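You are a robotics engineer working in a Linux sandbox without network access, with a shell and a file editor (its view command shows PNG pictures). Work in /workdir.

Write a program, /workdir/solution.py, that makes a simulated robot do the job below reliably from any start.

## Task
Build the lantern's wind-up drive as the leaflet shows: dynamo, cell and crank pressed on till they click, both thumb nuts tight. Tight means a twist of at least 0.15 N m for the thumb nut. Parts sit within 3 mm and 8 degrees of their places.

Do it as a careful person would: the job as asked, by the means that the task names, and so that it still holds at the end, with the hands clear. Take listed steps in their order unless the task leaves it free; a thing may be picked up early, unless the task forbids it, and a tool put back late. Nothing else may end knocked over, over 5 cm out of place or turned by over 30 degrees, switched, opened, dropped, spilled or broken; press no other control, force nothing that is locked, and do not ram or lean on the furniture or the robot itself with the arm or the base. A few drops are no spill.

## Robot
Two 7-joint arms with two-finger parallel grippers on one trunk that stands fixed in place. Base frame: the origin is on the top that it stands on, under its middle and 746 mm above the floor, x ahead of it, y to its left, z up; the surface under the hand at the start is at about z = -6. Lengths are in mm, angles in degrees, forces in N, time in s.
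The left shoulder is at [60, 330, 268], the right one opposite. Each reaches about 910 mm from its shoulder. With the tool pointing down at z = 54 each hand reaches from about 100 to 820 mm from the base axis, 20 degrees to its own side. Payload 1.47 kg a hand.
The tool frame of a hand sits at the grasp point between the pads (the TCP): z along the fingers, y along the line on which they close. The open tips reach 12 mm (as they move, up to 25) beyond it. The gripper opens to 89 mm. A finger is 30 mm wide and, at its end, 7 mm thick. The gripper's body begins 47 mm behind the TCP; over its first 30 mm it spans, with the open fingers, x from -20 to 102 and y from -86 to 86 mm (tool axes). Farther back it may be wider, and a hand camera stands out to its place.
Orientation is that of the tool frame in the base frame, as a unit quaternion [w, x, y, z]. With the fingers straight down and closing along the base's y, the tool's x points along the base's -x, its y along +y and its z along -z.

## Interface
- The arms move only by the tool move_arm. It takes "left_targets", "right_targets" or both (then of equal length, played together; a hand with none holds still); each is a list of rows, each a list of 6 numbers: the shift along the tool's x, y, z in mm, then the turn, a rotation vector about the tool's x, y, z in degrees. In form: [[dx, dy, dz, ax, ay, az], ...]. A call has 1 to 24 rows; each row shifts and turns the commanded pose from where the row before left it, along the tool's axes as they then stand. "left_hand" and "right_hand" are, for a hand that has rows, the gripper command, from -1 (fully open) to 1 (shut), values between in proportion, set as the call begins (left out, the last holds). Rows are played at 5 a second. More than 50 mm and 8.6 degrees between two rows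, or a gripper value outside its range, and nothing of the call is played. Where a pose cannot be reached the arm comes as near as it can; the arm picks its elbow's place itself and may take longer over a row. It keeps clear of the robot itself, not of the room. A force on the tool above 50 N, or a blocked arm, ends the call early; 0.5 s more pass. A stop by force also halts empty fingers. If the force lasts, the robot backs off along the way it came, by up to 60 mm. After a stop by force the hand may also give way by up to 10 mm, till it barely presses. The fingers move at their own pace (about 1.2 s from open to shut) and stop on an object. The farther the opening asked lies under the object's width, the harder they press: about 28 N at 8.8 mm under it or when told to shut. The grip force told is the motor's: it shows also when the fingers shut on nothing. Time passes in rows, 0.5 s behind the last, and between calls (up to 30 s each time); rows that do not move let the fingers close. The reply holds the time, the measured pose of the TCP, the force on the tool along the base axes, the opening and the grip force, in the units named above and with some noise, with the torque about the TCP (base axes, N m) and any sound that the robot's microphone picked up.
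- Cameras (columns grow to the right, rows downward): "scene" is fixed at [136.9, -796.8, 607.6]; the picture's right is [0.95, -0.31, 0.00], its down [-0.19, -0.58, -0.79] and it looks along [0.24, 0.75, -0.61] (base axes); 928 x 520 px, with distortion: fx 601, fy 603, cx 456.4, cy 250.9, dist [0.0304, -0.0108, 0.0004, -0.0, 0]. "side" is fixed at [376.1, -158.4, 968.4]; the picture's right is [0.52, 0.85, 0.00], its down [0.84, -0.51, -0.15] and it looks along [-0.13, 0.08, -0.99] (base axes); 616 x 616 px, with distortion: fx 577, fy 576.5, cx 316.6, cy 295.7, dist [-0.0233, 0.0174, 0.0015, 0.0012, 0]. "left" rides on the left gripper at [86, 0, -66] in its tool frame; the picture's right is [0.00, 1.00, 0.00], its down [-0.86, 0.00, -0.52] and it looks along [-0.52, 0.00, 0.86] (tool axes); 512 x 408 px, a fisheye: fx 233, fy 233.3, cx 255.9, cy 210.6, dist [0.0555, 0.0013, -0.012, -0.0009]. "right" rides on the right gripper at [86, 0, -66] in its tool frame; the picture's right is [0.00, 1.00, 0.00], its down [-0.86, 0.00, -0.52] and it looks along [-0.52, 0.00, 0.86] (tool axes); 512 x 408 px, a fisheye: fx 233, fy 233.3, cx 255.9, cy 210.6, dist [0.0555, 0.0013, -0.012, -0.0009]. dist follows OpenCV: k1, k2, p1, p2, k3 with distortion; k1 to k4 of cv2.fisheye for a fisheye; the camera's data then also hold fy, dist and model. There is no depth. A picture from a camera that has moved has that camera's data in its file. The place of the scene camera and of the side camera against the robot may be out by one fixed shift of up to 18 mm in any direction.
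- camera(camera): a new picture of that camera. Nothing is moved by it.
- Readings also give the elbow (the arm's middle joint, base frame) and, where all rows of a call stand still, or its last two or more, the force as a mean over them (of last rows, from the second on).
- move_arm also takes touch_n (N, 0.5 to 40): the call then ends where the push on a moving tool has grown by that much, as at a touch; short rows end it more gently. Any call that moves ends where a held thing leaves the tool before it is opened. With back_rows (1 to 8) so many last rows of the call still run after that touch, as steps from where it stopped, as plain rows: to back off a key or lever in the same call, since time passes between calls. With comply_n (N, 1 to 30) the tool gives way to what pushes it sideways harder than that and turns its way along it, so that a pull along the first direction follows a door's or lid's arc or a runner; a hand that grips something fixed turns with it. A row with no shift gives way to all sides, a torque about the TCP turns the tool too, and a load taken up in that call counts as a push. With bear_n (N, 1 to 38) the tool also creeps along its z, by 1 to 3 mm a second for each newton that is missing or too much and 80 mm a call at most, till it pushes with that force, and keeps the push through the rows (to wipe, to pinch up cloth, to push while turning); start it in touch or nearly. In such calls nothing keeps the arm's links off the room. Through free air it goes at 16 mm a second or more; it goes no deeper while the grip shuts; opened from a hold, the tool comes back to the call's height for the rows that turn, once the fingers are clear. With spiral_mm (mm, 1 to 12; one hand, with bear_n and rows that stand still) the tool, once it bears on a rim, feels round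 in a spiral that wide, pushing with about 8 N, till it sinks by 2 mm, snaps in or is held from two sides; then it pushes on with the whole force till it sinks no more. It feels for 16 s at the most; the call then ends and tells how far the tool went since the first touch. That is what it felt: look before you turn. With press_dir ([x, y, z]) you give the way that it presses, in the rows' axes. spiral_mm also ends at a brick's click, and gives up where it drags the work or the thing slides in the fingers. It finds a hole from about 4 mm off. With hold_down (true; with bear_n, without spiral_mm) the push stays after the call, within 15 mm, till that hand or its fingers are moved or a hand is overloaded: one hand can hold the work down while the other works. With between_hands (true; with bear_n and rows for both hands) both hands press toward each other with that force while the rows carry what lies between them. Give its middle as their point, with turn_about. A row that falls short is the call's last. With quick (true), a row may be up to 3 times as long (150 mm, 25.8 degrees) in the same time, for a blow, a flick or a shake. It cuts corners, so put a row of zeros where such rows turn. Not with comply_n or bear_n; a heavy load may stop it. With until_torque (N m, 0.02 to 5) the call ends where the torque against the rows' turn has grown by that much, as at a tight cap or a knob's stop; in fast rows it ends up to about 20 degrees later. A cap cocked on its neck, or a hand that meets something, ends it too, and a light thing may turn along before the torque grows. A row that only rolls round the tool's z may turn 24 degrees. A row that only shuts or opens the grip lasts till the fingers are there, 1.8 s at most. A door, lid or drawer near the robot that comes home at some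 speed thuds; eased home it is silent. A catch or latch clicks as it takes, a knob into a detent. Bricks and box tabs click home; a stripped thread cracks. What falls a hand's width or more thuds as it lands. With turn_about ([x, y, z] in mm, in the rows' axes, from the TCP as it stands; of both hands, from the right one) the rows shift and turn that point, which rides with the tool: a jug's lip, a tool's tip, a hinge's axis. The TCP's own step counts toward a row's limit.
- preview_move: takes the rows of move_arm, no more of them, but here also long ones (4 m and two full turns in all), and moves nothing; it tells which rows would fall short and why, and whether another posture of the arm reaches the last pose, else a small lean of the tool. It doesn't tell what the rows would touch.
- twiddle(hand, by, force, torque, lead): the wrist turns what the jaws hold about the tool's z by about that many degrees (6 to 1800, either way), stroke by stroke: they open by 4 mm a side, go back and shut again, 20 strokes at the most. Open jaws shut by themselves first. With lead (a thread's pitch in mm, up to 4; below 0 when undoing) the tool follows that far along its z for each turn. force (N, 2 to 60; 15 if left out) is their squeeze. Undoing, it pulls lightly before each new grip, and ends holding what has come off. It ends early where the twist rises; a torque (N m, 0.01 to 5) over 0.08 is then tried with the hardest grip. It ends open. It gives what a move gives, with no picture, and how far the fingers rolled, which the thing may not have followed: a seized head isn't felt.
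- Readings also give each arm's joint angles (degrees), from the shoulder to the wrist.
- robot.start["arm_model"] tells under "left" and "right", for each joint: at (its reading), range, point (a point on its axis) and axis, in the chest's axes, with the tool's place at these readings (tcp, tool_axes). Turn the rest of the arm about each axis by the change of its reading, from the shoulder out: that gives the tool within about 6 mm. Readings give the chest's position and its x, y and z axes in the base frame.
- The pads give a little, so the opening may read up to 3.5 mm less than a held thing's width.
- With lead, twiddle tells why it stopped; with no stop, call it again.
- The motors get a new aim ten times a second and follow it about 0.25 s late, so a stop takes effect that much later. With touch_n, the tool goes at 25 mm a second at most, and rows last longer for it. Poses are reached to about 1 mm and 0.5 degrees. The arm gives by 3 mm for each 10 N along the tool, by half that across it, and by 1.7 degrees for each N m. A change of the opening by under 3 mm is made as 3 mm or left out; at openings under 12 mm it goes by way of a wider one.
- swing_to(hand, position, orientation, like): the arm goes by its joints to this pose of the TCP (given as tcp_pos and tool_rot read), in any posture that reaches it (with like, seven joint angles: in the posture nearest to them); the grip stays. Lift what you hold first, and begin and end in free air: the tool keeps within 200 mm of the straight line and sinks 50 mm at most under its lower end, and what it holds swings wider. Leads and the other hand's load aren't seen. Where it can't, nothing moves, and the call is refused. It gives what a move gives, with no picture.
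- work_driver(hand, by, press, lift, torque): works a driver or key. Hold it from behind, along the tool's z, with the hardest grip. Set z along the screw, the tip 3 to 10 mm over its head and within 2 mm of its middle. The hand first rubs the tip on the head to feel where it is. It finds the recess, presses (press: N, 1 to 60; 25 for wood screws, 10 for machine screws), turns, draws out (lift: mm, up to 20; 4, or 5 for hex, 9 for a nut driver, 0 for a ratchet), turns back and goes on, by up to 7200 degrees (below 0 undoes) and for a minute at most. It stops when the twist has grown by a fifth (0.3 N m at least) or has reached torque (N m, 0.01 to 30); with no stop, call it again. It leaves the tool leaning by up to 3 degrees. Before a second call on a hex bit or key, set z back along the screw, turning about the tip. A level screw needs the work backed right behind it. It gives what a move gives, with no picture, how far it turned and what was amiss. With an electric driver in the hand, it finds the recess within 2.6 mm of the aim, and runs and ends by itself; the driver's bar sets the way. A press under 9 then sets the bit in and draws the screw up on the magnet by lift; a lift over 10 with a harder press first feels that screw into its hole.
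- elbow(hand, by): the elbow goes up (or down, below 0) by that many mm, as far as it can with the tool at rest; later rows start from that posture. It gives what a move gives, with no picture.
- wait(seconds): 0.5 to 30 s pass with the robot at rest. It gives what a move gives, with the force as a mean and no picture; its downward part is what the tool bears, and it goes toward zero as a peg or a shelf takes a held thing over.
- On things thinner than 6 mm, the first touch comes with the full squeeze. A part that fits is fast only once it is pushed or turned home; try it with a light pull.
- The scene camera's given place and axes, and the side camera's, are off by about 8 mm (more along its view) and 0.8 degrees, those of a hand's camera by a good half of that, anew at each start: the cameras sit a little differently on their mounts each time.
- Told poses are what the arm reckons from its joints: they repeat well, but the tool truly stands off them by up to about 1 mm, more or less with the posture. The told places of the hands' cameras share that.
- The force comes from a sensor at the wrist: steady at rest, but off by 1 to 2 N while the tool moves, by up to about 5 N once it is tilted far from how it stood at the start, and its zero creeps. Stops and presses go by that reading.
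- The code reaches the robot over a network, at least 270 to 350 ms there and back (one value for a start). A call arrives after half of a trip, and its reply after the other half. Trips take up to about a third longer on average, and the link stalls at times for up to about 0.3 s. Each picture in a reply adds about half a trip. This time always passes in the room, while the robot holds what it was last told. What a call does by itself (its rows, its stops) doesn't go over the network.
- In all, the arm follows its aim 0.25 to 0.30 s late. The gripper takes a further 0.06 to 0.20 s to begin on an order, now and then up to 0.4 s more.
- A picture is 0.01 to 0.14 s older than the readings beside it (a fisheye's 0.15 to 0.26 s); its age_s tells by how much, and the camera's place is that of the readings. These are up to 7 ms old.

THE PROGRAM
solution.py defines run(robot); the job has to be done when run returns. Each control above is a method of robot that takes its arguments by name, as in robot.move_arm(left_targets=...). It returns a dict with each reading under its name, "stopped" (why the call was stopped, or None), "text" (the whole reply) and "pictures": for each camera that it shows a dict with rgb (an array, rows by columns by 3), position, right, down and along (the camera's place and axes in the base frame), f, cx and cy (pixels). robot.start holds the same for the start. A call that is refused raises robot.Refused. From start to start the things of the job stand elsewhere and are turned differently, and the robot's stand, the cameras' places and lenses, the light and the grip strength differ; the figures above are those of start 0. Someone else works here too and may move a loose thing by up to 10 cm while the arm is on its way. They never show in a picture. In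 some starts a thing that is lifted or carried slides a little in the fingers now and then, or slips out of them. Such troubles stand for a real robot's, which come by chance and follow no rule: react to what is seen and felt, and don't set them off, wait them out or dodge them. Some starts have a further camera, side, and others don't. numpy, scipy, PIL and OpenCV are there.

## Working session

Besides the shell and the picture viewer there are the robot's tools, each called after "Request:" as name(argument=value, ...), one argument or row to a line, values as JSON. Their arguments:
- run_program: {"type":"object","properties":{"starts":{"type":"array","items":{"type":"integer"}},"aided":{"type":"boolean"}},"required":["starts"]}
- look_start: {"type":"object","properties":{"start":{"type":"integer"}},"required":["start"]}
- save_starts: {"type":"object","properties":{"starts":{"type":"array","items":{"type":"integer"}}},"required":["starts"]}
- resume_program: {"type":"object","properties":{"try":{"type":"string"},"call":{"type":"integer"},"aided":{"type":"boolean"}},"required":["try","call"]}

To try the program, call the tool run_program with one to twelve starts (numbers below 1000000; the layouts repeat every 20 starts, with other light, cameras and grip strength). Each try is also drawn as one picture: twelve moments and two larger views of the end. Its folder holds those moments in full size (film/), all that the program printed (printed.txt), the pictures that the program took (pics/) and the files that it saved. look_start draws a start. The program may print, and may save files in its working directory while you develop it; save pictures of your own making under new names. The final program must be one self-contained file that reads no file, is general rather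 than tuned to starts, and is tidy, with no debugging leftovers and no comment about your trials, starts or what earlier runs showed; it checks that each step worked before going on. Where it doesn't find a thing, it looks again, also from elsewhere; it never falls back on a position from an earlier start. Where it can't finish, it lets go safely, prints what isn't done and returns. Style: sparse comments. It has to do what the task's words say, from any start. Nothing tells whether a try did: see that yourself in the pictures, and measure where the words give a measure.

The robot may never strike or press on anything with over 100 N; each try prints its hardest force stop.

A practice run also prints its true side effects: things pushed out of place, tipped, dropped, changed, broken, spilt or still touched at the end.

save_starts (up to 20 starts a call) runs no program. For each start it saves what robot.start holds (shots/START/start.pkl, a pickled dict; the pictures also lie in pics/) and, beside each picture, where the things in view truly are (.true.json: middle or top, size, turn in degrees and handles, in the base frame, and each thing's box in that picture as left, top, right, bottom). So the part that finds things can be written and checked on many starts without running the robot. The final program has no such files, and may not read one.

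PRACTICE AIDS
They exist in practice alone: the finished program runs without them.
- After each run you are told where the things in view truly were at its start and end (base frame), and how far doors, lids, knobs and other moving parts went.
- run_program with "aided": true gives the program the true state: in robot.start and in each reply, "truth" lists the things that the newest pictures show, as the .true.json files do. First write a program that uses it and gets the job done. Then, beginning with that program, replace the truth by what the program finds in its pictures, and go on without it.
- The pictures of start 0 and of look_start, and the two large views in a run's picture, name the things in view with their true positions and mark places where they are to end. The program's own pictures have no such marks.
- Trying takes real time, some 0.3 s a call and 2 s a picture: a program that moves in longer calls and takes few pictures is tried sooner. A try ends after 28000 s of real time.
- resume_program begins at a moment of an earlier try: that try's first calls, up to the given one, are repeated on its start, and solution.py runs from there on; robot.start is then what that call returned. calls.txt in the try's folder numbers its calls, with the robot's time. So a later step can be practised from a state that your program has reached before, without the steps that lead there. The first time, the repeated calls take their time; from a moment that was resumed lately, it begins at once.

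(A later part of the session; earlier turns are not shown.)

```bash
cd /workdir && cat src/c_arm.py src/d_plan.py
```

```text
# ---------------------------------------------------------------- arms

DOWN = turn(Y, 180)
FULL_OPEN = 88.8
STILL = [0.0] * 6
WRIST = (0, 0, -247)


class Trouble(Exception):
    pass


class NoWay(Trouble):
    """A move was found impossible before it began."""


def tip_reach(opening):
    """How far the finger tips stand beyond the TCP."""
    return np.sqrt(55.0 ** 2 - (opening / 2 - 9) ** 2) - 29.9


class Chain:
    def __init__(self, model, chest):
        self.at = np.array(model["at"])
        self.low, self.high = np.array(model["range"]).T
        self.points = apply(chest, model["point"])
        self.axes = unit(model["axis"]) @ chest[:3, :3].T
        tool = shift(model["tcp"])
        tool[:3, :3] = Rot.from_matrix(np.transpose(model["tool_axes"])).as_matrix()
        self.tool = chest @ tool

    def forward(self, q):
        turns = Rot.from_rotvec(self.axes * np.radians(q - self.at)[:, None]).as_matrix()
        T, points, axes = np.eye(4), np.zeros((7, 3)), np.zeros((7, 3))
        for i in range(7):
            points[i], axes[i] = T[:3, :3] @ self.points[i] + T[:3, 3], T[:3, :3] @ self.axes[i]
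            T[:3, :3] = T[:3, :3] @ turns[i]
            T[:3, 3] = points[i] - T[:3, :3] @ self.points[i]
        return T @ self.tool, points, axes

    def solve(self, T, seed):
        """Joint angles for T that keep the seed's upper-arm roll, or None."""
        q = np.array(seed, float)
        for _ in range(25):
            now, points, axes = self.forward(q)
            err = np.r_[(T[:3, 3] - now[:3, 3]) / 300, np.radians(rotvec(T @ inv(now)))]
            if np.abs(err).max() < 2e-4:
                return q
            J = np.hstack([np.cross(axes, now[:3, 3] - points) / 300, axes]).T
            J[:, 2] = 0
            dq = np.degrees(J.T @ np.linalg.solve(J @ J.T + 1e-3 * np.eye(6), err))
            q += dq * min(1, 35 / np.abs(dq[:6]).max())
        return None

    def margin(self, q):
        return np.minimum(q - self.low, self.high - q)

    def posture(self, T):
        """Joint angles for T with the elbow up, or None."""
        way = heading(apply(T, WRIST) - self.points[0]) * np.sign(self.axes[0, 2])
        q = np.array([way, 0, 0, 125, 0, 60, 0], float)
        q[6] = heading((inv(self.forward(q)[0]) @ T)[:3, 0]) * np.sign(self.axes[6] @ self.tool[:3, 2])
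        q = self.solve(T, q)
        return None if q is None else np.where([1, 0, 0, 0, 1, 0, 1], wrap(q), q)


def thinned(start, poses, mm, degrees):
    """Leave out the poses that lie on the way between two near ones."""
    kept = [start]
    for T, after in zip(poses, poses[1:]):
        a, b = inv(kept[-1]) @ T, inv(kept[-1]) @ after
        detour = norm(a[:3, 3]) + norm(b[:3, 3] - a[:3, 3]) - norm(b[:3, 3])
        if detour > mm / 60 or norm(b[:3, 3]) > mm or norm(rotvec(b)) > degrees:
            kept.append(T)
    return kept[1:] + poses[-1:]


def rows_between(A, B, step):
    way, twist = B[:3, 3] - A[:3, 3], rotvec(inv(A) @ B)
    n = int(np.ceil(max(norm(way) / step, norm(twist) / 8) - 1e-4))
    return [np.r_[way @ (A @ spin(twist * i / n))[:3, :3], twist] / n for i in range(n)]


class Arm:
    def __init__(self, robot, name, readings, sounds):
        self.robot, self.name, self.readings, self.sounds = robot, name, readings, sounds
        chest = shift(readings["chest position"])
        chest[:3, :3] = np.transpose(readings["chest axes"])
        self.chain = Chain(readings["arm_model"][name], chest)
        self.shoulder = self.chain.points[0]
        self.aim = self.pose
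        self.load = None

    def read(self, key):
        return np.array(self.readings[f"{self.name}_{key}"], float)

    @property
    def pose(self):
        T = shift(self.read("tcp_pos"))
        T[:3, :3] = Rot.from_quat(np.roll(self.read("tool_rot"), -1)).as_matrix()
        return T

    @property
    def joints(self):
        return self.read("joint angles")

    @property
    def opening(self):
        return float(self.read("opening"))

    def call(self, control, **args):
        try:
            reply = getattr(self.robot, control)(**args)
        except self.robot.Refused as why:
            raise Trouble(f"{control} was refused: {why}")
        self.readings.update(reply)
        for line in re.findall("^heard:(.*)", reply["text"], re.M):
            self.sounds += re.findall("[a-z]+", line)
        if self.load and self.opening < 0.6 * self.load.width:
            raise Trouble(f"the {self.load.thing.kind.name} slipped out")
        return reply

    def play(self, rows, opening=None, control="move_arm", **options):
        options[self.name + "_targets"] = [[float(v) for v in row] for row in rows]
        if opening is not None:
            options[self.name + "_hand"] = float(np.clip(1 - 2 * opening / FULL_OPEN, -1, 1))
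        return self.call(control, **options)

    def grip(self, opening):
        self.play([STILL], opening)

    def rest(self):
        self.call("wait", seconds=0.5)

    def is_at(self, T, mm=3.0):
        return norm(self.pose[:3, 3] - T[:3, 3]) < mm and norm(rotvec(inv(self.pose) @ T)) < 2

    def can_follow(self, poses):
        poses = [self.aim] + thinned(self.aim, poses, 90, 25)
        steps = [inv(A) @ B for A, B in zip(poses, poses[1:25])]
        return "short" not in self.play([np.r_[T[:3, 3], rotvec(T)] for T in steps], control="preview_move")["text"]

    def follow(self, poses, step=35.0, **options):
        """Play rows through the poses. Returns why it stopped, or None."""
        poses, stopped = [self.aim] + thinned(self.aim, poses, step, 8), None
        rows = [row for A, B in zip(poses, poses[1:]) for row in rows_between(A, B, step)]
        for batch in np.array_split(rows, -(-len(rows) // 24)) if rows else ():
            stopped = self.play(batch, **options)["stopped"]
            if stopped or "out of reach" in self.readings["text"]:
                break
        self.aim = poses[-1].copy() if self.is_at(poses[-1], 2.0) and not stopped else self.pose
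        return stopped

    def reach(self, poses):
        stopped = self.follow(poses)
        if not stopped and not self.is_at(poses[-1], 2.0) and self.is_at(poses[-1], 15.0):
            stopped = self.follow(poses[-1:])
        if stopped or not self.is_at(poses[-1]):
            raise Trouble(stopped or f"the {self.name} arm fell short")

    def steer(self, T, step=5.0, **options):
        """Go by the measured pose, which takes up what the joints lag."""
        self.aim = self.pose
        return self.follow([T], step, **options)

    def rise(self, mm, step=12.0, **options):
        return self.follow([shift(0, 0, mm) @ self.aim], step, **options)

    def push(self, force, **options):
        """Bear straight down for a moment, then ease off."""
        self.play([STILL] * 6, bear_n=force, press_dir=(-self.pose[2, :3]).tolist(), **options)
        self.aim = self.pose
        self.rise(0.4 * max(self.read("ft_force")[2], 0))
        self.aim = self.pose


# ---------------------------------------------------------------- free ways

CAMERA_AT = np.array([86.0, 0.0, -66.0])
TOOL_Z_IN_CAMERA = np.array([0.0, -0.52, 0.86])
HEADROOM = 42.0


def finger_boxes(opening):
    half, tip, boxes = opening / 2, tip_reach(opening), []
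    for x, y0, y1, z0, z1 in ((15, 0, 7, -40, 0), (10, 0, 11, -40, -14), (15, 0, 22, -55, -32), (15, 0, 42, -95, -47)):
        boxes += [(-x, x, half + y0, half + y1, tip + z0, tip + z1), (-x, x, -half - y1, -half - y0, tip + z0, tip + z1)]
    return boxes


@functools.lru_cache(maxsize=None)
def hand_shape(*openings):
    body = [(-24, 24, -52, 52, -85, -47), (-33, 33, -52, 52, -150, -85), (66, 104, -20, 20, -95, -50),
            (20, 80, -10, 10, -140, -70)]
    shape = Shape([(0, 0, 40, -190, -125), (0, 0, 52, -290, -170)], body + sum(map(finger_boxes, openings), []))
    shape.corners = shape.surface(45.0)
    return shape


def arm_balls(chain, q):
    """The column, the shoulder, the links and the wrist as spheres (x, y, z, r)."""
    T, at, _ = chain.forward(q)
    runs = ((at[0] * [1, 1, 0], at[0] * [1, 1, 0.45], 3, 66), (at[0] * [1, 1, 0.75], at[0], 2, 84),
            (at[0], at[3], 5, 62), (at[3], at[4], 6, 52), (at[4], apply(T, WRIST), 2, 50))
    return T, np.vstack([np.c_[np.linspace(a, b, n), np.full(n, r)] for a, b, n, r in runs])


MAST = np.array([(0, 0, z, r) for z, r in ((10, 56), (45, 56), (75, 50))] + [(-30, 0, z, 35) for z in range(120, 700, 50)])
OTHER_ARM_BERTH = np.outer([0, 0, 5, 25, 42], [0, 0, 0, 1])


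def ball_gap(a, b):
    return (norm(a[:, None, :3] - b[None, :, :3]) - a[:, None, 3] - b[None, :, 3]).min()


class Space:
    """What a hand has to keep clear of."""

    def __init__(self, board, points):
        self.board, self.points = board, points
        self.to_board, self.to_leaflet = inv(board), inv(board @ LEAFLET_PLACE)

    def height(self, P):
        P = apply(self.to_board, P)
        return np.minimum(BOARD.distance(P), P[..., 2] + BOARD_DEPTH)

    def leaflet_gap(self, P):
        P = apply(self.to_leaflet, P)
        P[..., 1] = np.minimum(P[..., 1], 0)
        return LEAFLET.distance(P)

    def gap(self, shape, outline, T):
        """Least distance of a shape from the things, and from the ground."""
        P = apply(inv(T), self.points)
        P = P[((P > outline.min(0) - 20) & (P < outline.max(0) + 20)).all(1)]
        outline = apply(T, outline)
        things = shape.distance(P).min() if len(P) else 20.0
        return min(things, 20.0, self.leaflet_gap(outline).min() - 4), self.height(outline).min()

    def hand_gap(self, T, *openings):
        shape = hand_shape(*(int(round(w)) for w in openings))
        return self.gap(shape, shape.corners, T)


class Mover:
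    def __init__(self, robot):
        readings = dict(robot.start)
        self.robot, self.sounds = robot, []
        self.arms = {name: Arm(robot, name, readings, self.sounds) for name in HANDS}

    def other(self, arm):
        return self.arms[HANDS[arm.name == "left"]]

    def body_gap(self, arm, q, space):
        T, balls = arm_balls(arm.chain, q)
        corners = apply(T, hand_shape(60).corners)
        hand = np.c_[corners, np.zeros(len(corners))]
        moving = np.vstack([hand, balls[-5:]])
        fixed = np.vstack([balls[:5], balls[:5] * [1, -1, 1, 1] + OTHER_ARM_BERTH, MAST])
        links = balls[7:]
        room = np.minimum(space.leaflet_gap(links[:, :3]), space.height(links[:, :3]) - 30) - links[:, 3] - 15
        return min(ball_gap(moving, fixed), ball_gap(hand, balls[5:13]), room.min())

    def strain(self, arm, q, space):
        """How awkward a posture is; inf if it cannot be had."""
        margin = arm.chain.margin(q)
        gap = self.body_gap(arm, q, space) if margin.min() > 2 and q[5] > 5 else -1
        if gap < 0:
            return np.inf
        tight = np.maximum(1 - margin / [15, 15, 15, 10, 10, 15, 25], 0) ** 2
        straight = max(1 - q[5] / 25, 0) + max(1 - (q[3] - 25) / 25, 0)
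        return 3 * tight.sum() + 4 * max(1 - gap / 35, 0) ** 2 + 3 * straight + abs(q[4]) / 150

    def posture(self, arm, poses, space):
        """The joints at the first pose, and the worst strain on the way through the others: (strain, joints)."""
        first = arm.chain.posture(poses[0]) if norm(apply(poses[0], WRIST) - arm.shoulder) < 725 else None
        q, worst = first, 0.0
        for T in poses:
            q = None if q is None else arm.chain.solve(T, q)
            worst = np.inf if q is None else max(worst, self.strain(arm, q, space))
            if np.isinf(worst):
                return worst, None
        return worst, first

    def path_gaps(self, arm, T, space):
        """Least distance of the hand and its load from the things, and from the ground."""
        gaps = space.hand_gap(T, arm.opening)
        if arm.load:
            kind = arm.load.thing.kind
            gaps = np.minimum(gaps, space.gap(kind.shape, kind.points, T @ arm.load.held))
        return np.array(gaps)

    def perches(self, arm, T, q, space):
        """Clear places straight above T: (height, pose, joints)."""
        found = []
        for up in range(0, 280, 20):
            above = shift(0, 0, up) @ T
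            q, (things, ground) = arm.chain.solve(above, q), self.path_gaps(arm, above, space)
            if q is None or found and (things < 1 or self.body_gap(arm, q, space) < -15):
                break
            if things > 9 and ground > HEADROOM:
                found.append((up, above, q))
        return found

    def routes(self, arm, goal, q, space):
        """Tool poses up, across and down to the goal, the lowest ways first."""
        def crossing(qa, qb, mm):
            poses = []
            for joints in np.linspace(qa, qb, int(max(np.abs(qb - qa).max() / 5, mm / 15)) + 2)[1:-1]:
                poses.append(arm.chain.forward(joints)[0])
                if (self.path_gaps(arm, poses[-1], space) < [9, HEADROOM - 4]).any() or self.body_gap(arm, joints, space) < -15:
                    return None
            return poses

        pairs = itertools.product(self.perches(arm, arm.pose, arm.joints, space), self.perches(arm, goal, q, space))
        above = -1
        for (a, A, qa), (b, B, qb) in sorted(pairs, key=lambda p: p[0][0] + p[1][0] + 0.3 * abs(p[0][1] - p[1][1])[2, 3]):
            across = crossing(qa, qb, norm(A[:3, 3] - B[:3, 3])) if a + b > above else None
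            if across is not None:
                above = a + b + 60
                yield [A] + across + [B, goal]

    def travel(self, arm, goal, space, q=None, then=()):
        """Go to the goal if the robot agrees that it, and the poses to follow, can be reached."""
        q = self.posture(arm, [goal], space)[1] if q is None else q
        for poses in itertools.islice(self.routes(arm, goal, q, space), 2) if q is not None else ():
            if arm.can_follow(poses + [*then, shift(0, 0, 30) @ goal]):
                return arm.reach(poses)
        raise NoWay(f"no free way for the {arm.name} arm")

    def park(self, arm, space):
        side = np.sign(arm.shoulder[1])
        if side * arm.pose[1, 3] < 540 or arm.pose[2, 3] < 250:
            self.travel(arm, shift(290, side * 560, 270) @ turn(Z, side * 135) @ DOWN, space)

    def go(self, arm, goal, space, q=None, then=()):
        self.park(self.other(arm), space)
        self.travel(arm, goal, space, q, then)

    def back_off(self, arm, space):
        """Lift the hand into free air, round whatever part of the robot is over it."""
        arm.aim = arm.pose
        lift = shift(0, 0, max(space.board[2, 3] + 190 - arm.aim[2, 3], 0))
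        for far, way in [(0, 0), *itertools.product((25, 60, 120), (0, 45, -45, 90, -90, 180))]:
            aside = shift(far * (turn(Z, way)[:3, 0] + 0.2 * Z)) @ arm.aim
            if (not far or self.path_gaps(arm, aside, space).min() > 3) and arm.can_follow([aside, lift @ aside]):
                arm.follow([aside, lift @ aside], 12.0)
                break
        if abs(arm.joints[2]) > 25:
            arm.call("elbow", hand=arm.name, by=200)

    def view_poses(self, arm, point, size, seen, solids, wanted):
        """Upright tool poses whose camera sees the point, the most telling first."""
        tilt, way, far, yaw = np.array(list(itertools.product(
            np.radians([12, 28, 42]), np.radians(np.arange(0, 360, 30)), (135, 175, 240), np.arange(0, 360, 30)))).T
        far = far * max(size / 40, 1)
        back = np.stack([np.sin(tilt) * np.cos(way), np.sin(tilt) * np.sin(way), np.cos(tilt)], 1)
        yaw = yaw + heading(-arm.pose[:3, 0])
        ahead = np.stack([np.cos(np.radians(yaw)), np.sin(np.radians(yaw)), 0 * yaw], 1)
        tcp = point + back * far[:, None] + ahead * CAMERA_AT[0] + Z * CAMERA_AT[2]
        half = np.degrees(size / far)
        pitch = np.degrees(np.arctan2(-(back * ahead).sum(1), back[:, 2]))
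        aside = np.degrees(np.arcsin(np.abs(np.cross(back, ahead)[:, 2])))
        top = np.where(aside + half < arm.opening / 5, 60, 40)
        cost = far / 60 + aside / 40 + norm(tcp - arm.pose[:3, 3]) / 400 + np.abs(wrap(yaw - yaw[0])) / 150
        cost += 3 * np.maximum(1 - (norm(tcp[:, :2] - arm.shoulder[:2]) - 200) / 60, 0)
        cost += 100 * ((pitch + half > top) | (pitch - half < -14 + aside ** 2 / 120))
        cost += np.abs(tilt - 0.5) * 2 if size < 60 else 4 * tilt
        for eye in seen:
            cost += 4 * np.maximum(1 - np.degrees(np.arccos(np.minimum(back @ unit(eye - point), 1))) / 45, 0)
        if wanted is not None:
            cost += 6 * (0.7 - back @ wanted)
        for shape, T in solids:
            cost += 5 * (np.abs(shape.hits(apply(inv(T), point), back @ T[:3, :3], 3.0) - 130) < 125)
        return [(cost[i], shift(tcp[i]) @ turn(Z, yaw[i]) @ DOWN) for i in np.argsort(cost)[:600] if cost[i] < 50]

    def go_see(self, arm, point, size, space, seen=(), solids=(), wanted=None):
        found = []
        for cost, T in self.view_poses(arm, point, size, seen, solids, wanted):
            if len(found) > 7 and cost > min(f[0] for f in found):
                break
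            if (self.path_gaps(arm, T, space) > [14, HEADROOM - 4]).all():
                strain, q = self.posture(arm, [T], space)
                if q is not None:
                    found.append((cost + strain + abs(q[6] - arm.joints[6]) / 200, T, q))
        for _, T, q in sorted(found, key=lambda f: f[0])[:8]:
            with contextlib.suppress(NoWay):
                return self.go(arm, T, space, q)
        raise NoWay(f"the {arm.name} camera cannot get there")
```

```bash
cd /workdir && cat src/e_see.py src/f_find.py
```

```text
# ---------------------------------------------------------------- seeing

def ramp(v, low, high):
    return np.clip((v - low) / (high - low), 0, 1)


def edge_maps(img, slack, rough=0.0):
    """How near each pixel lies to a clear edge, for eight directions of the edge's normal."""
    uv = np.stack(np.meshgrid(np.arange(img.shape[1]), np.arange(img.shape[0])), -1).astype(np.float32)
    img = cv2.GaussianBlur(img, (0, 0), 0.6 + rough)
    dx, dy = (cv2.Sobel(img, -1, *d) / 8 * (1 + rough / 2) for d in ((1, 0), (0, 1)))
    ways = [np.array([np.cos(a), np.sin(a)], np.float32) for a in np.arange(8) * np.pi / 8]
    slopes, maps = [norm(dx * a + dy * b) for a, b in ways], []
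    for k, (way, slope) in enumerate(zip(ways, slopes)):
        faint = 1.5 + 0.025 * img.mean(-1) + 1.5 * slopes[k - 4]
        crest = np.maximum(slope - 0.5 * np.maximum(*(sample(slope, uv + s * (3 + rough) * way) for s in (-1, 1))), 0)
        crest *= (slope >= sample(slope, uv + way)) & (slope >= sample(slope, uv - way))
        clear = crest ** 2 / (crest ** 2 + faint ** 2)
        wide = [cv2.warpAffine(clear, np.c_[np.eye(2), np.round(s * slack * way)], clear.shape[::-1]) * np.exp(-s * s)
                for s in np.linspace(-1.5, 1.5, 2 * int(1.5 * slack) + 3)]
        maps.append(cv2.GaussianBlur(np.max(wide, 0), (0, 0), 0.7))
    return maps


def edge_layers(normals):
    return np.round(np.arctan2(normals[..., 1], normals[..., 0]) * 8 / np.pi).astype(int) % 8


class Camera:
    """A hand camera: its lens, how it truly sits on its mount, and the board's colour as it sees it."""

    def __init__(self, pic):
        self.lens, self.fix = Lens(pic), np.eye(4)
        self.board_tint = np.array([-0.05, -0.05])


class View:
    def __init__(self, pic, camera, tool, opening):
        self.camera, self.lens, self.told, self.tool = camera, camera.lens, told_pose(pic), tool
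        self.img = cv2.GaussianBlur(pic["rgb"].astype(np.float32), (0, 0), 0.6)
        self.solids = [(seen_hand(round(opening)), tool)]

    @property
    def pose(self):
        return self.told @ self.camera.fix

    @property
    def eye(self):
        return self.pose[:3, 3]

    def project(self, P):
        return self.lens.project(apply(inv(self.pose), P))

    def scale(self, point):
        return self.lens.f[0] / norm(point - self.eye)

    def sees(self, P, solids=(), margin=1.0):
        uv, eye = self.project(P), self.eye
        size = np.array(self.lens.size[::-1])
        ok = (np.abs(uv - size / 2) < size / 2 - 5).all(-1) & (norm(uv - self.lens.c) < 0.48 * size[0])
        for shape, T in self.solids + list(solids):
            ok[ok] = shape.hits(apply(inv(T), eye), (P[ok] - eye) @ T[:3, :3], margin) > 1
        return ok

    def outline(self, shape, T, step, solids=()):
        """Visible edge points of a shape, with their pixels and normals."""
        P, along = shape.edges(apply(inv(T), self.eye), step)
        ok = self.sees(apply(T, P), solids)
        P, along = P[ok], along[ok]
        uv = self.project(apply(T, P))
        return P, uv, unit(self.project(apply(T, P + 0.1 * along)) - uv)[:, ::-1] * [1, -1]

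    def snap(self, uv, normals, reach, rough=0.0):
        """Offset along each normal to the likeliest edge within reach, and how clear that edge is."""
        pad = np.ceil(reach + 1.5 + 2 * rough)
        s = np.arange(-pad, pad + 0.1, 0.5)
        line = uv[:, None] + s[:, None] * normals[:, None]
        side = normals[:, None, ::-1] * [1, -1]
        taps = [sample(self.img, line + k * side) for k in np.linspace(-1, 1, 5) * (1 + 1.3 * rough)]
        profile, sideways = np.mean(taps, 0), (taps[-1] - taps[0]) / (2 + 2.6 * rough)
        if rough:
            profile = ndimage.gaussian_filter1d(profile, 2 * rough, axis=1)
        slope, s = norm(profile[:, 2:] - profile[:, :-2]) * (1 + rough / 2), s[2:-2]
        a, b, c = slope[:, :-2], slope[:, 1:-1], slope[:, 2:]
        faint = 2.0 + 0.03 * profile[:, 2:-2].mean(-1) + 1.5 * norm(sideways[:, 2:-2])
        clear = b * b / (b * b + faint * faint) * ((b >= a) & (b > c) & (np.abs(s) <= reach + 0.25))
        pick = np.arange(len(uv)), (clear * np.exp(-(s / reach) ** 2)).argmax(1)
        return s[pick[1]] + 0.25 * (a - c)[pick] / np.minimum((a - 2 * b + c)[pick], -1e-3), clear[pick]

    def colours(self, uv):
        """Red/green and blue/green log ratios against the board's, and brightness."""
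        rgb = sample(self.img, uv) + 2
        tint = np.log(rgb[..., ::2] / rgb[..., 1:2]) - self.camera.board_tint
        return tint[..., 0], tint[..., 1], rgb.mean(-1)

    def ambient(self):
        return cv2.medianBlur(self.img.mean(-1).astype(np.uint8), 151).astype(np.float32) + 1

    def edges(self):
        return np.pad(edge_maps(self.img, 1.6), ((0, 0), (1, 1), (1, 1)))

    def votes(self, shape, T, poses, solids=()):
        """For each pose near T, how many of the shape's edge points then lie on edges."""
        P, _, normals = self.outline(shape, T, 1.5, solids)
        some = slice(None, None, len(P) // 250 + 1)
        uv = self.project(P[some] @ poses[:, :3, :3].transpose(0, 2, 1) + poses[:, None, :3, 3])
        u, v = np.moveaxis(np.clip(np.round(uv).astype(int), -1, self.lens.size[::-1]) + 1, -1, 0)
        return self.edges[edge_layers(normals[some]), v, u].sum(1)

    def paint(self, name, uv):
        """How much each pixel looks like the paint, from -1 to 1."""
        red, blue, light = self.colours(uv)
        shade = light / (sample(self.ambient, uv) + 1)
        gold = ramp(-blue, 0.18, 0.3) * ramp(red, 0, 0.08) * ramp(red, 0.5, 0.4)
        green = ramp(-red, 0.05, 0.16) * ramp(-blue, 0.02, 0.1)
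        grey = ramp(red, 0.015, 0.04) * ramp(red, 0.14, 0.09) * ramp(blue, -0.08, -0.03) * ramp(blue, 0.12, 0.08)
        return 2 * {
            "yellow": np.maximum(gold, 0.5 * ramp(light, 215, 235)),
            "brass": np.maximum(gold, 0.5 * ramp(light, 215, 235)),
            "green": green,
            "blue": ramp(blue - red, 0.07, 0.17) * ramp(blue, 0.03, 0.1),
            "white": grey * ramp(shade, 0.4, 1.0),
            "black": (0.35 + 0.65 * grey) * ramp(shade, 0.95, 0.6) * (1 - gold),
            "steel": (0.5 + 0.15 * grey) * (1 - np.maximum(gold, green)),
        }[name] - 1


@functools.lru_cache(maxsize=None)
def seen_hand(opening):
    return Shape(boxes=[(-24, 33, -56, 56, -90, -44)] + finger_boxes(opening))


def fit_edges(views, shape, poses, spread, reaches, solids=(), rough=0.0, step=1.5):
    """Find the small vector x, about `spread` in size, for which the shape at poses(x) lies on the views' edges."""
    x, prior = np.zeros(len(spread)), np.diag(1 / np.square(spread))
    to_camera = [inv(view.pose) for view in views]
    for reach in reaches:
        found, weights = [], []
        for view, T in zip(views, poses(x)):
            P, uv, normals = view.outline(shape, T, step, solids)
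            offset, clear = view.snap(uv, normals, reach, rough * view.scale(T[:3, 3]))
            found.append((P, uv + np.clip(offset, -reach, reach)[:, None] * normals, normals))
            weights.append(clear)

        def misses(x):
            return np.concatenate([((view.lens.project(apply(C @ T, P)) - uv) * normals).sum(1)
                                   for view, C, T, (P, uv, normals) in zip(views, to_camera, poses(x), found)])

        miss, dx = misses(x), 0 * x
        J = np.stack([(misses(x + 0.01 * e) - miss) / 0.01 for e in np.eye(len(x))], 1)
        for soft in (0.8, 0.5, 0.35, 0.3, 0.3):
            JW = J.T * np.concatenate(weights) / (1 + ((miss + J @ dx) / (soft * reach)) ** 2) ** 1.5
            dx = -np.linalg.solve(JW @ J + prior * reach, JW @ miss + prior @ x * reach)
        x = x + dx
    return x


def edge_score(view, shape, T, solids=(), rough=0.0):
    """How many edge points show in the view, and their share that lies on an edge."""
    _, uv, normals = view.outline(shape, T, 1.5, solids)
    scale = view.scale(T[:3, 3])
    offset, clear = view.snap(uv, normals, 2.0 + rough, rough * scale)
    return len(uv), (clear * np.exp(-(offset / (0.5 + scale * (0.4 + 0.4 * rough))) ** 2)).sum() / max(len(uv), 1)


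def slid(T, x):
    return shift(x[0], x[1], x[2]) @ T @ turn(Z, x[3])


def mean_score(views, shape, T, solids=(), rough=0.0):
    counts, scores = np.transpose([edge_score(view, shape, T, solids, rough) for view in views])
    return counts @ scores / max(counts.sum(), 1)


def likely_slides(views, shape, T, solids, reach, step=1.25, yaws=(0,), count=3):
    """The best few distinct poses of the shape slid and turned on its level."""
    axis = np.arange(-reach, reach + 0.1, step)
    moves = np.array(list(itertools.product(yaws, axis, axis)))
    poses = np.repeat([T @ turn(Z, yaw) for yaw in yaws], len(axis) ** 2, 0)
    poses[:, :2, 3] += moves[:, 1:]
    votes = sum(view.votes(shape, T, poses, solids) for view in views)
    for _ in range(count):
        best = votes.argmax()
        votes[norm(moves - moves[best]) < 2 * step] = 0
        yield poses[best]


def find_level(views, shape, T, solids=(), riders=(), reach=10.0, yaw=5.0):
    """Follow a shape that may have slid a little, with the riders (in its axes) on it: (score, pose)."""
    def hiding(pose):
        return [*solids, *((rider, pose @ place) for rider, place in riders)]

    fits = []
    for guess in (T, *likely_slides(views, shape, T, hiding(T), reach, reach / 8, np.linspace(-yaw, yaw, 15))):
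        pose = slid(guess, fit_edges(views, shape, lambda x: [slid(guess, x)] * len(views), [5, 5, 0.01, 3],
                                     (4, 2.5, 1.5, 1.5), hiding(guess), step=2.0))
        fits.append((mean_score(views, shape, pose, hiding(pose)), pose))
    return max(fits, key=lambda fit: fit[0])


def spot_frame(view):
    """Rough poses of what looks like the frame's red base."""
    cell = 3.0
    xs, ys = np.arange(100, 700, cell), np.arange(-500, 500, cell)
    P = np.stack(np.meshgrid(xs, ys, [8.0]), -1).reshape(-1, 3)
    red, blue, _ = view.colours(view.project(P))
    mask = ((red > 0.5) & (blue > -0.45 * red) & view.sees(P)).reshape(len(ys), len(xs)).astype(np.uint8)
    for bridge in (3, 25):
        whole = cv2.morphologyEx(mask, cv2.MORPH_CLOSE, np.ones((bridge, bridge)))
        whole = cv2.morphologyEx(whole, cv2.MORPH_OPEN, np.ones((13, 13)))
        for contour in cv2.findContours(whole, cv2.RETR_EXTERNAL, cv2.CHAIN_APPROX_SIMPLE)[0]:
            (i, j), (a, b), yaw = cv2.minAreaRect(contour)
            if 185 < max(a, b) * cell < 240 and 85 < min(a, b) * cell < 120 and cv2.contourArea(contour) > 0.7 * a * b:
                yield shift(xs[0] + i * cell, ys[0] + j * cell, 2) @ turn(Z, (yaw + 90 * (b > a)) % 180 - 180)


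def fit_frame(view, guess, solids=(), reaches=(4, 2.5, 1.5, 1.5), lift=0.3):
    x = fit_edges([view], FRAME, lambda x: [slid(guess, x)], [10, 10, lift, 5], reaches, solids, step=2.5)
    return slid(guess, x)


def calibrate(views, frame):
    """Settle the mount of the views' camera and the frame's pose together."""
    camera = views[0].camera

    def mount(x):
        return shift(x[4:7]) @ spin(x[7:10])

    def poses(x):
        return [view.pose @ inv(view.pose @ mount(x)) @ slid(frame, x) for view in views]

    for reaches in ((16, 14, 12, 10, 8, 8, 6, 6, 4, 4), (3, 2, 2, 1.5, 1.5)):
        x = fit_edges(views, FRAME, poses, [10, 10, 10, 3] + [5] * 3 + [0.5] * 3, reaches, step=3.0)
        camera.fix, frame = camera.fix @ mount(x), slid(frame, x)
    return frame


def balance(view, frame):
    """Take the camera's colour cast from the board round the frame."""
    P = apply(frame, list(itertools.product(range(-240, 241, 10), range(-110, 111, 10), [0])))
    red, blue, _ = view.colours(view.project(P[view.sees(P, [(FRAME, frame)])]))
    view.camera.board_tint = view.camera.board_tint + [np.median(red), np.median(blue)]


# ---------------------------------------------------------------- finding parts

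class Patch:
    """Maps of a view around a point: edges in eight directions, then the paints of a kind."""

    def __init__(self, view, kind, centre, reach, slack):
        self.view, self.kind, self.centre = view, kind, centre
        self.ring = apply(align(Z, centre - view.eye), [turn(Z, a)[:3, 0] for a in np.arange(16) * 22.5]) * (kind.radius + 3)
        scale = view.scale(centre)
        half = int(1.25 * scale * (kind.radius + 1.8 * reach)) + 6
        self.corner, self.size = np.round(view.project(centre)) - half, 2 * half + 1
        uv = np.stack(np.meshgrid(np.arange(self.size), np.arange(self.size)), -1).astype(np.float32)
        maps = edge_maps(sample(view.img, uv + self.corner), slack * scale, kind.rough * scale)
        self.maps = np.array(maps + [view.paint(name, uv + self.corner) for name in kind.paints], np.float32).ravel()

    def index(self, uv):
        return np.round(uv).astype(int) @ [1, self.size]

    def scores(self, T, offsets, solids):
        """Edge and paint agreement of the kind at T, for each shift of T."""
        view, kind = self.view, self.kind
        moves = self.index(view.project(self.centre + offsets) - view.project(self.centre))

        def total(layers, uv):
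            at = self.index(uv - self.corner) + layers * self.size ** 2
            return self.maps.take(at[:, None] + moves, mode="clip").sum(0)

        _, uv, normals = view.outline(kind.shape, T, kind.radius / 8, solids)
        edges = (total(edge_layers(normals), uv) - 0.1 * len(uv)) / 60
        P, pieces, area = kind.faces(apply(inv(T), view.eye))
        shown = view.sees(apply(T, P), solids)
        inside = total(8 + pieces[shown], view.project(apply(T, P[shown]))) * area / kind.area
        ring = self.ring + apply(T, kind.middle)
        ring = ring[view.sees(ring, solids) & (kind.colour != "steel")]
        outside = (total(8 + kind.paints.index(kind.colour), view.project(ring)) + len(ring)) / 32
        return edges + 0.6 * (inside - outside)


def nudged(kind, T, x):
    return shift(x[:3]) @ about(apply(T, kind.middle), spin(x[3:6])) @ T


def fit_part(views, kind, T, solids, spread=(4, 4, 4, 15, 15, 15), reaches=(4, 3, 2, 1.5)):
    """Each view may stand a little off its told place."""
    def poses(x):
        pose = nudged(kind, T, x)
        return [shift(own) @ pose for own in x[6:].reshape(-1, 3)]

    spread = list(spread) + [0.1] * 3 * len(views)
    return nudged(kind, T, fit_edges(views, kind.shape, poses, spread, reaches, solids, kind.rough))


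def match_part(views, kind, centre, solids, space, reach=10.0):
    """The pose of the kind near the centre that suits all views best: (score, pose)."""
    def unsupported(T):
        low = space.height(apply(T, kind.points)).min()
        return 0.05 * max(-low - 3, 0) + 0.02 * np.clip(low - 8, 0, 10) + 0.15 * (T[2, 2] < -0.6)

    slack = max(2.0, reach / 6)
    axis = np.arange(-reach, reach + 0.1, slack)
    offsets = np.array([o for o in itertools.product(axis, repeat=3) if norm(o) < 1.2 * reach])
    patches = [Patch(view, kind, centre, reach, slack) for view in views]
    rough = []
    for R in kind.attitudes:
        T = shift(centre) @ R @ shift(-kind.middle)
        score = np.mean([patch.scores(T, offsets, solids) for patch in patches], 0)
        T = shift(offsets[score.argmax()]) @ T
        rough.append((score.max() - unsupported(T), T))
    patches = [Patch(view, kind, centre, reach, 0.8) for view in views]
    fits = [fit_part(views, kind, T, solids) for _, T in sorted(rough, key=lambda r: -r[0])[:8]]
    return max(((np.mean([patch.scores(T, np.zeros((1, 3)), solids) for patch in patches]) - unsupported(T), T)
                for T in fits), key=lambda f: f[0])


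class Spotter:
    """Finds places over the ground where several views agree on a paint."""
    CELL = 4.0

    def __init__(self, views, solids, board):
        xs, ys = np.arange(-460, 461, self.CELL), np.arange(-340, 250, self.CELL)
        self.views, self.points = views, apply(board, np.stack(np.meshgrid(xs, ys, [0, 9, 18, 28.0]), -1))
        self.pixels = [view.project(self.points) for view in views]
        self.feet = [view.eye + (self.points - view.eye) * (board[2, 3] - view.eye[2]) / (self.points - view.eye)[..., 2:]
                     for view in views]
        self.shown = [view.sees(feet, solids, 4.0) for view, feet in zip(views, self.feet)]

    def hide(self, shape, T):
        self.shown = [shown & view.sees(feet, [(shape, T)], 5.0)
                      for view, feet, shown in zip(self.views, self.feet, self.shown)]

    def places(self, kind):
        blur = (4.5 if kind.colour == "brass" else 0.33 * kind.radius) / self.CELL
        votes = sum(shown * np.maximum(view.paint(kind.colour, uv), 0)
                    for view, uv, shown in zip(self.views, self.pixels, self.shown))
        heat = ndimage.gaussian_filter(votes / (sum(self.shown) + 1.0), (blur, blur, 0))
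        heat -= ndimage.gaussian_filter(heat, (4 * blur, 4 * blur, 0))
        heat[..., 4 if kind is DYNAMO else 3 if kind in (NUT, CELL) else 2:] = 0
        while heat.max() > 0.09:
            best = self.points[np.unravel_index(heat.argmax(), heat.shape)]
            heat[norm((self.points - best)[..., :2]) < kind.radius + 8] = 0
            yield best


def telling_views(views, point, solids, count=4):
    """A few near views that see the point from different sides."""
    ring = point + 10 * np.array([X, Y, -X, -Y, Z])
    left, chosen = [view for view in views if view.sees(ring, solids).sum() > 3], []
    while left and len(chosen) < count:
        chosen.append(max(left, key=lambda view: view.scale(point) * min(
            [35] + [angle(view.eye - point, other.eye - point) for other in chosen])))
        left.remove(chosen[-1])
    return chosen


def capped(views, T):
    """The cell's pose, turned end for end if its silver cap shows at the other end."""
    disc, wrong = np.array(list(itertools.product((-3, 0, 3), (-3, 0, 3), [0]))), 0
    for view, end in itertools.product(views, (0, 1)):
        P, side = apply(T, disc + end * CELL.height * Z), 2 * end - 1
        wrong += side * max(side * unit(view.eye - P[4]) @ T[:3, 2] - 0.15, 0) * view.paint("green", view.project(P)).mean()
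    return T @ about(CELL.middle, turn(X, 180)) if wrong > 0 else T


def fit_held(view, kind, held):
    """Where a part now sits between the pads, in tool axes."""
    x = fit_edges([view], kind.shape, lambda x: [view.tool @ shift(x) @ held], (0.3, 0.3, 0.03), (3, 2, 1.5, 1.5), (),
                  kind.rough, 1.0)
    return shift(x) @ held
```

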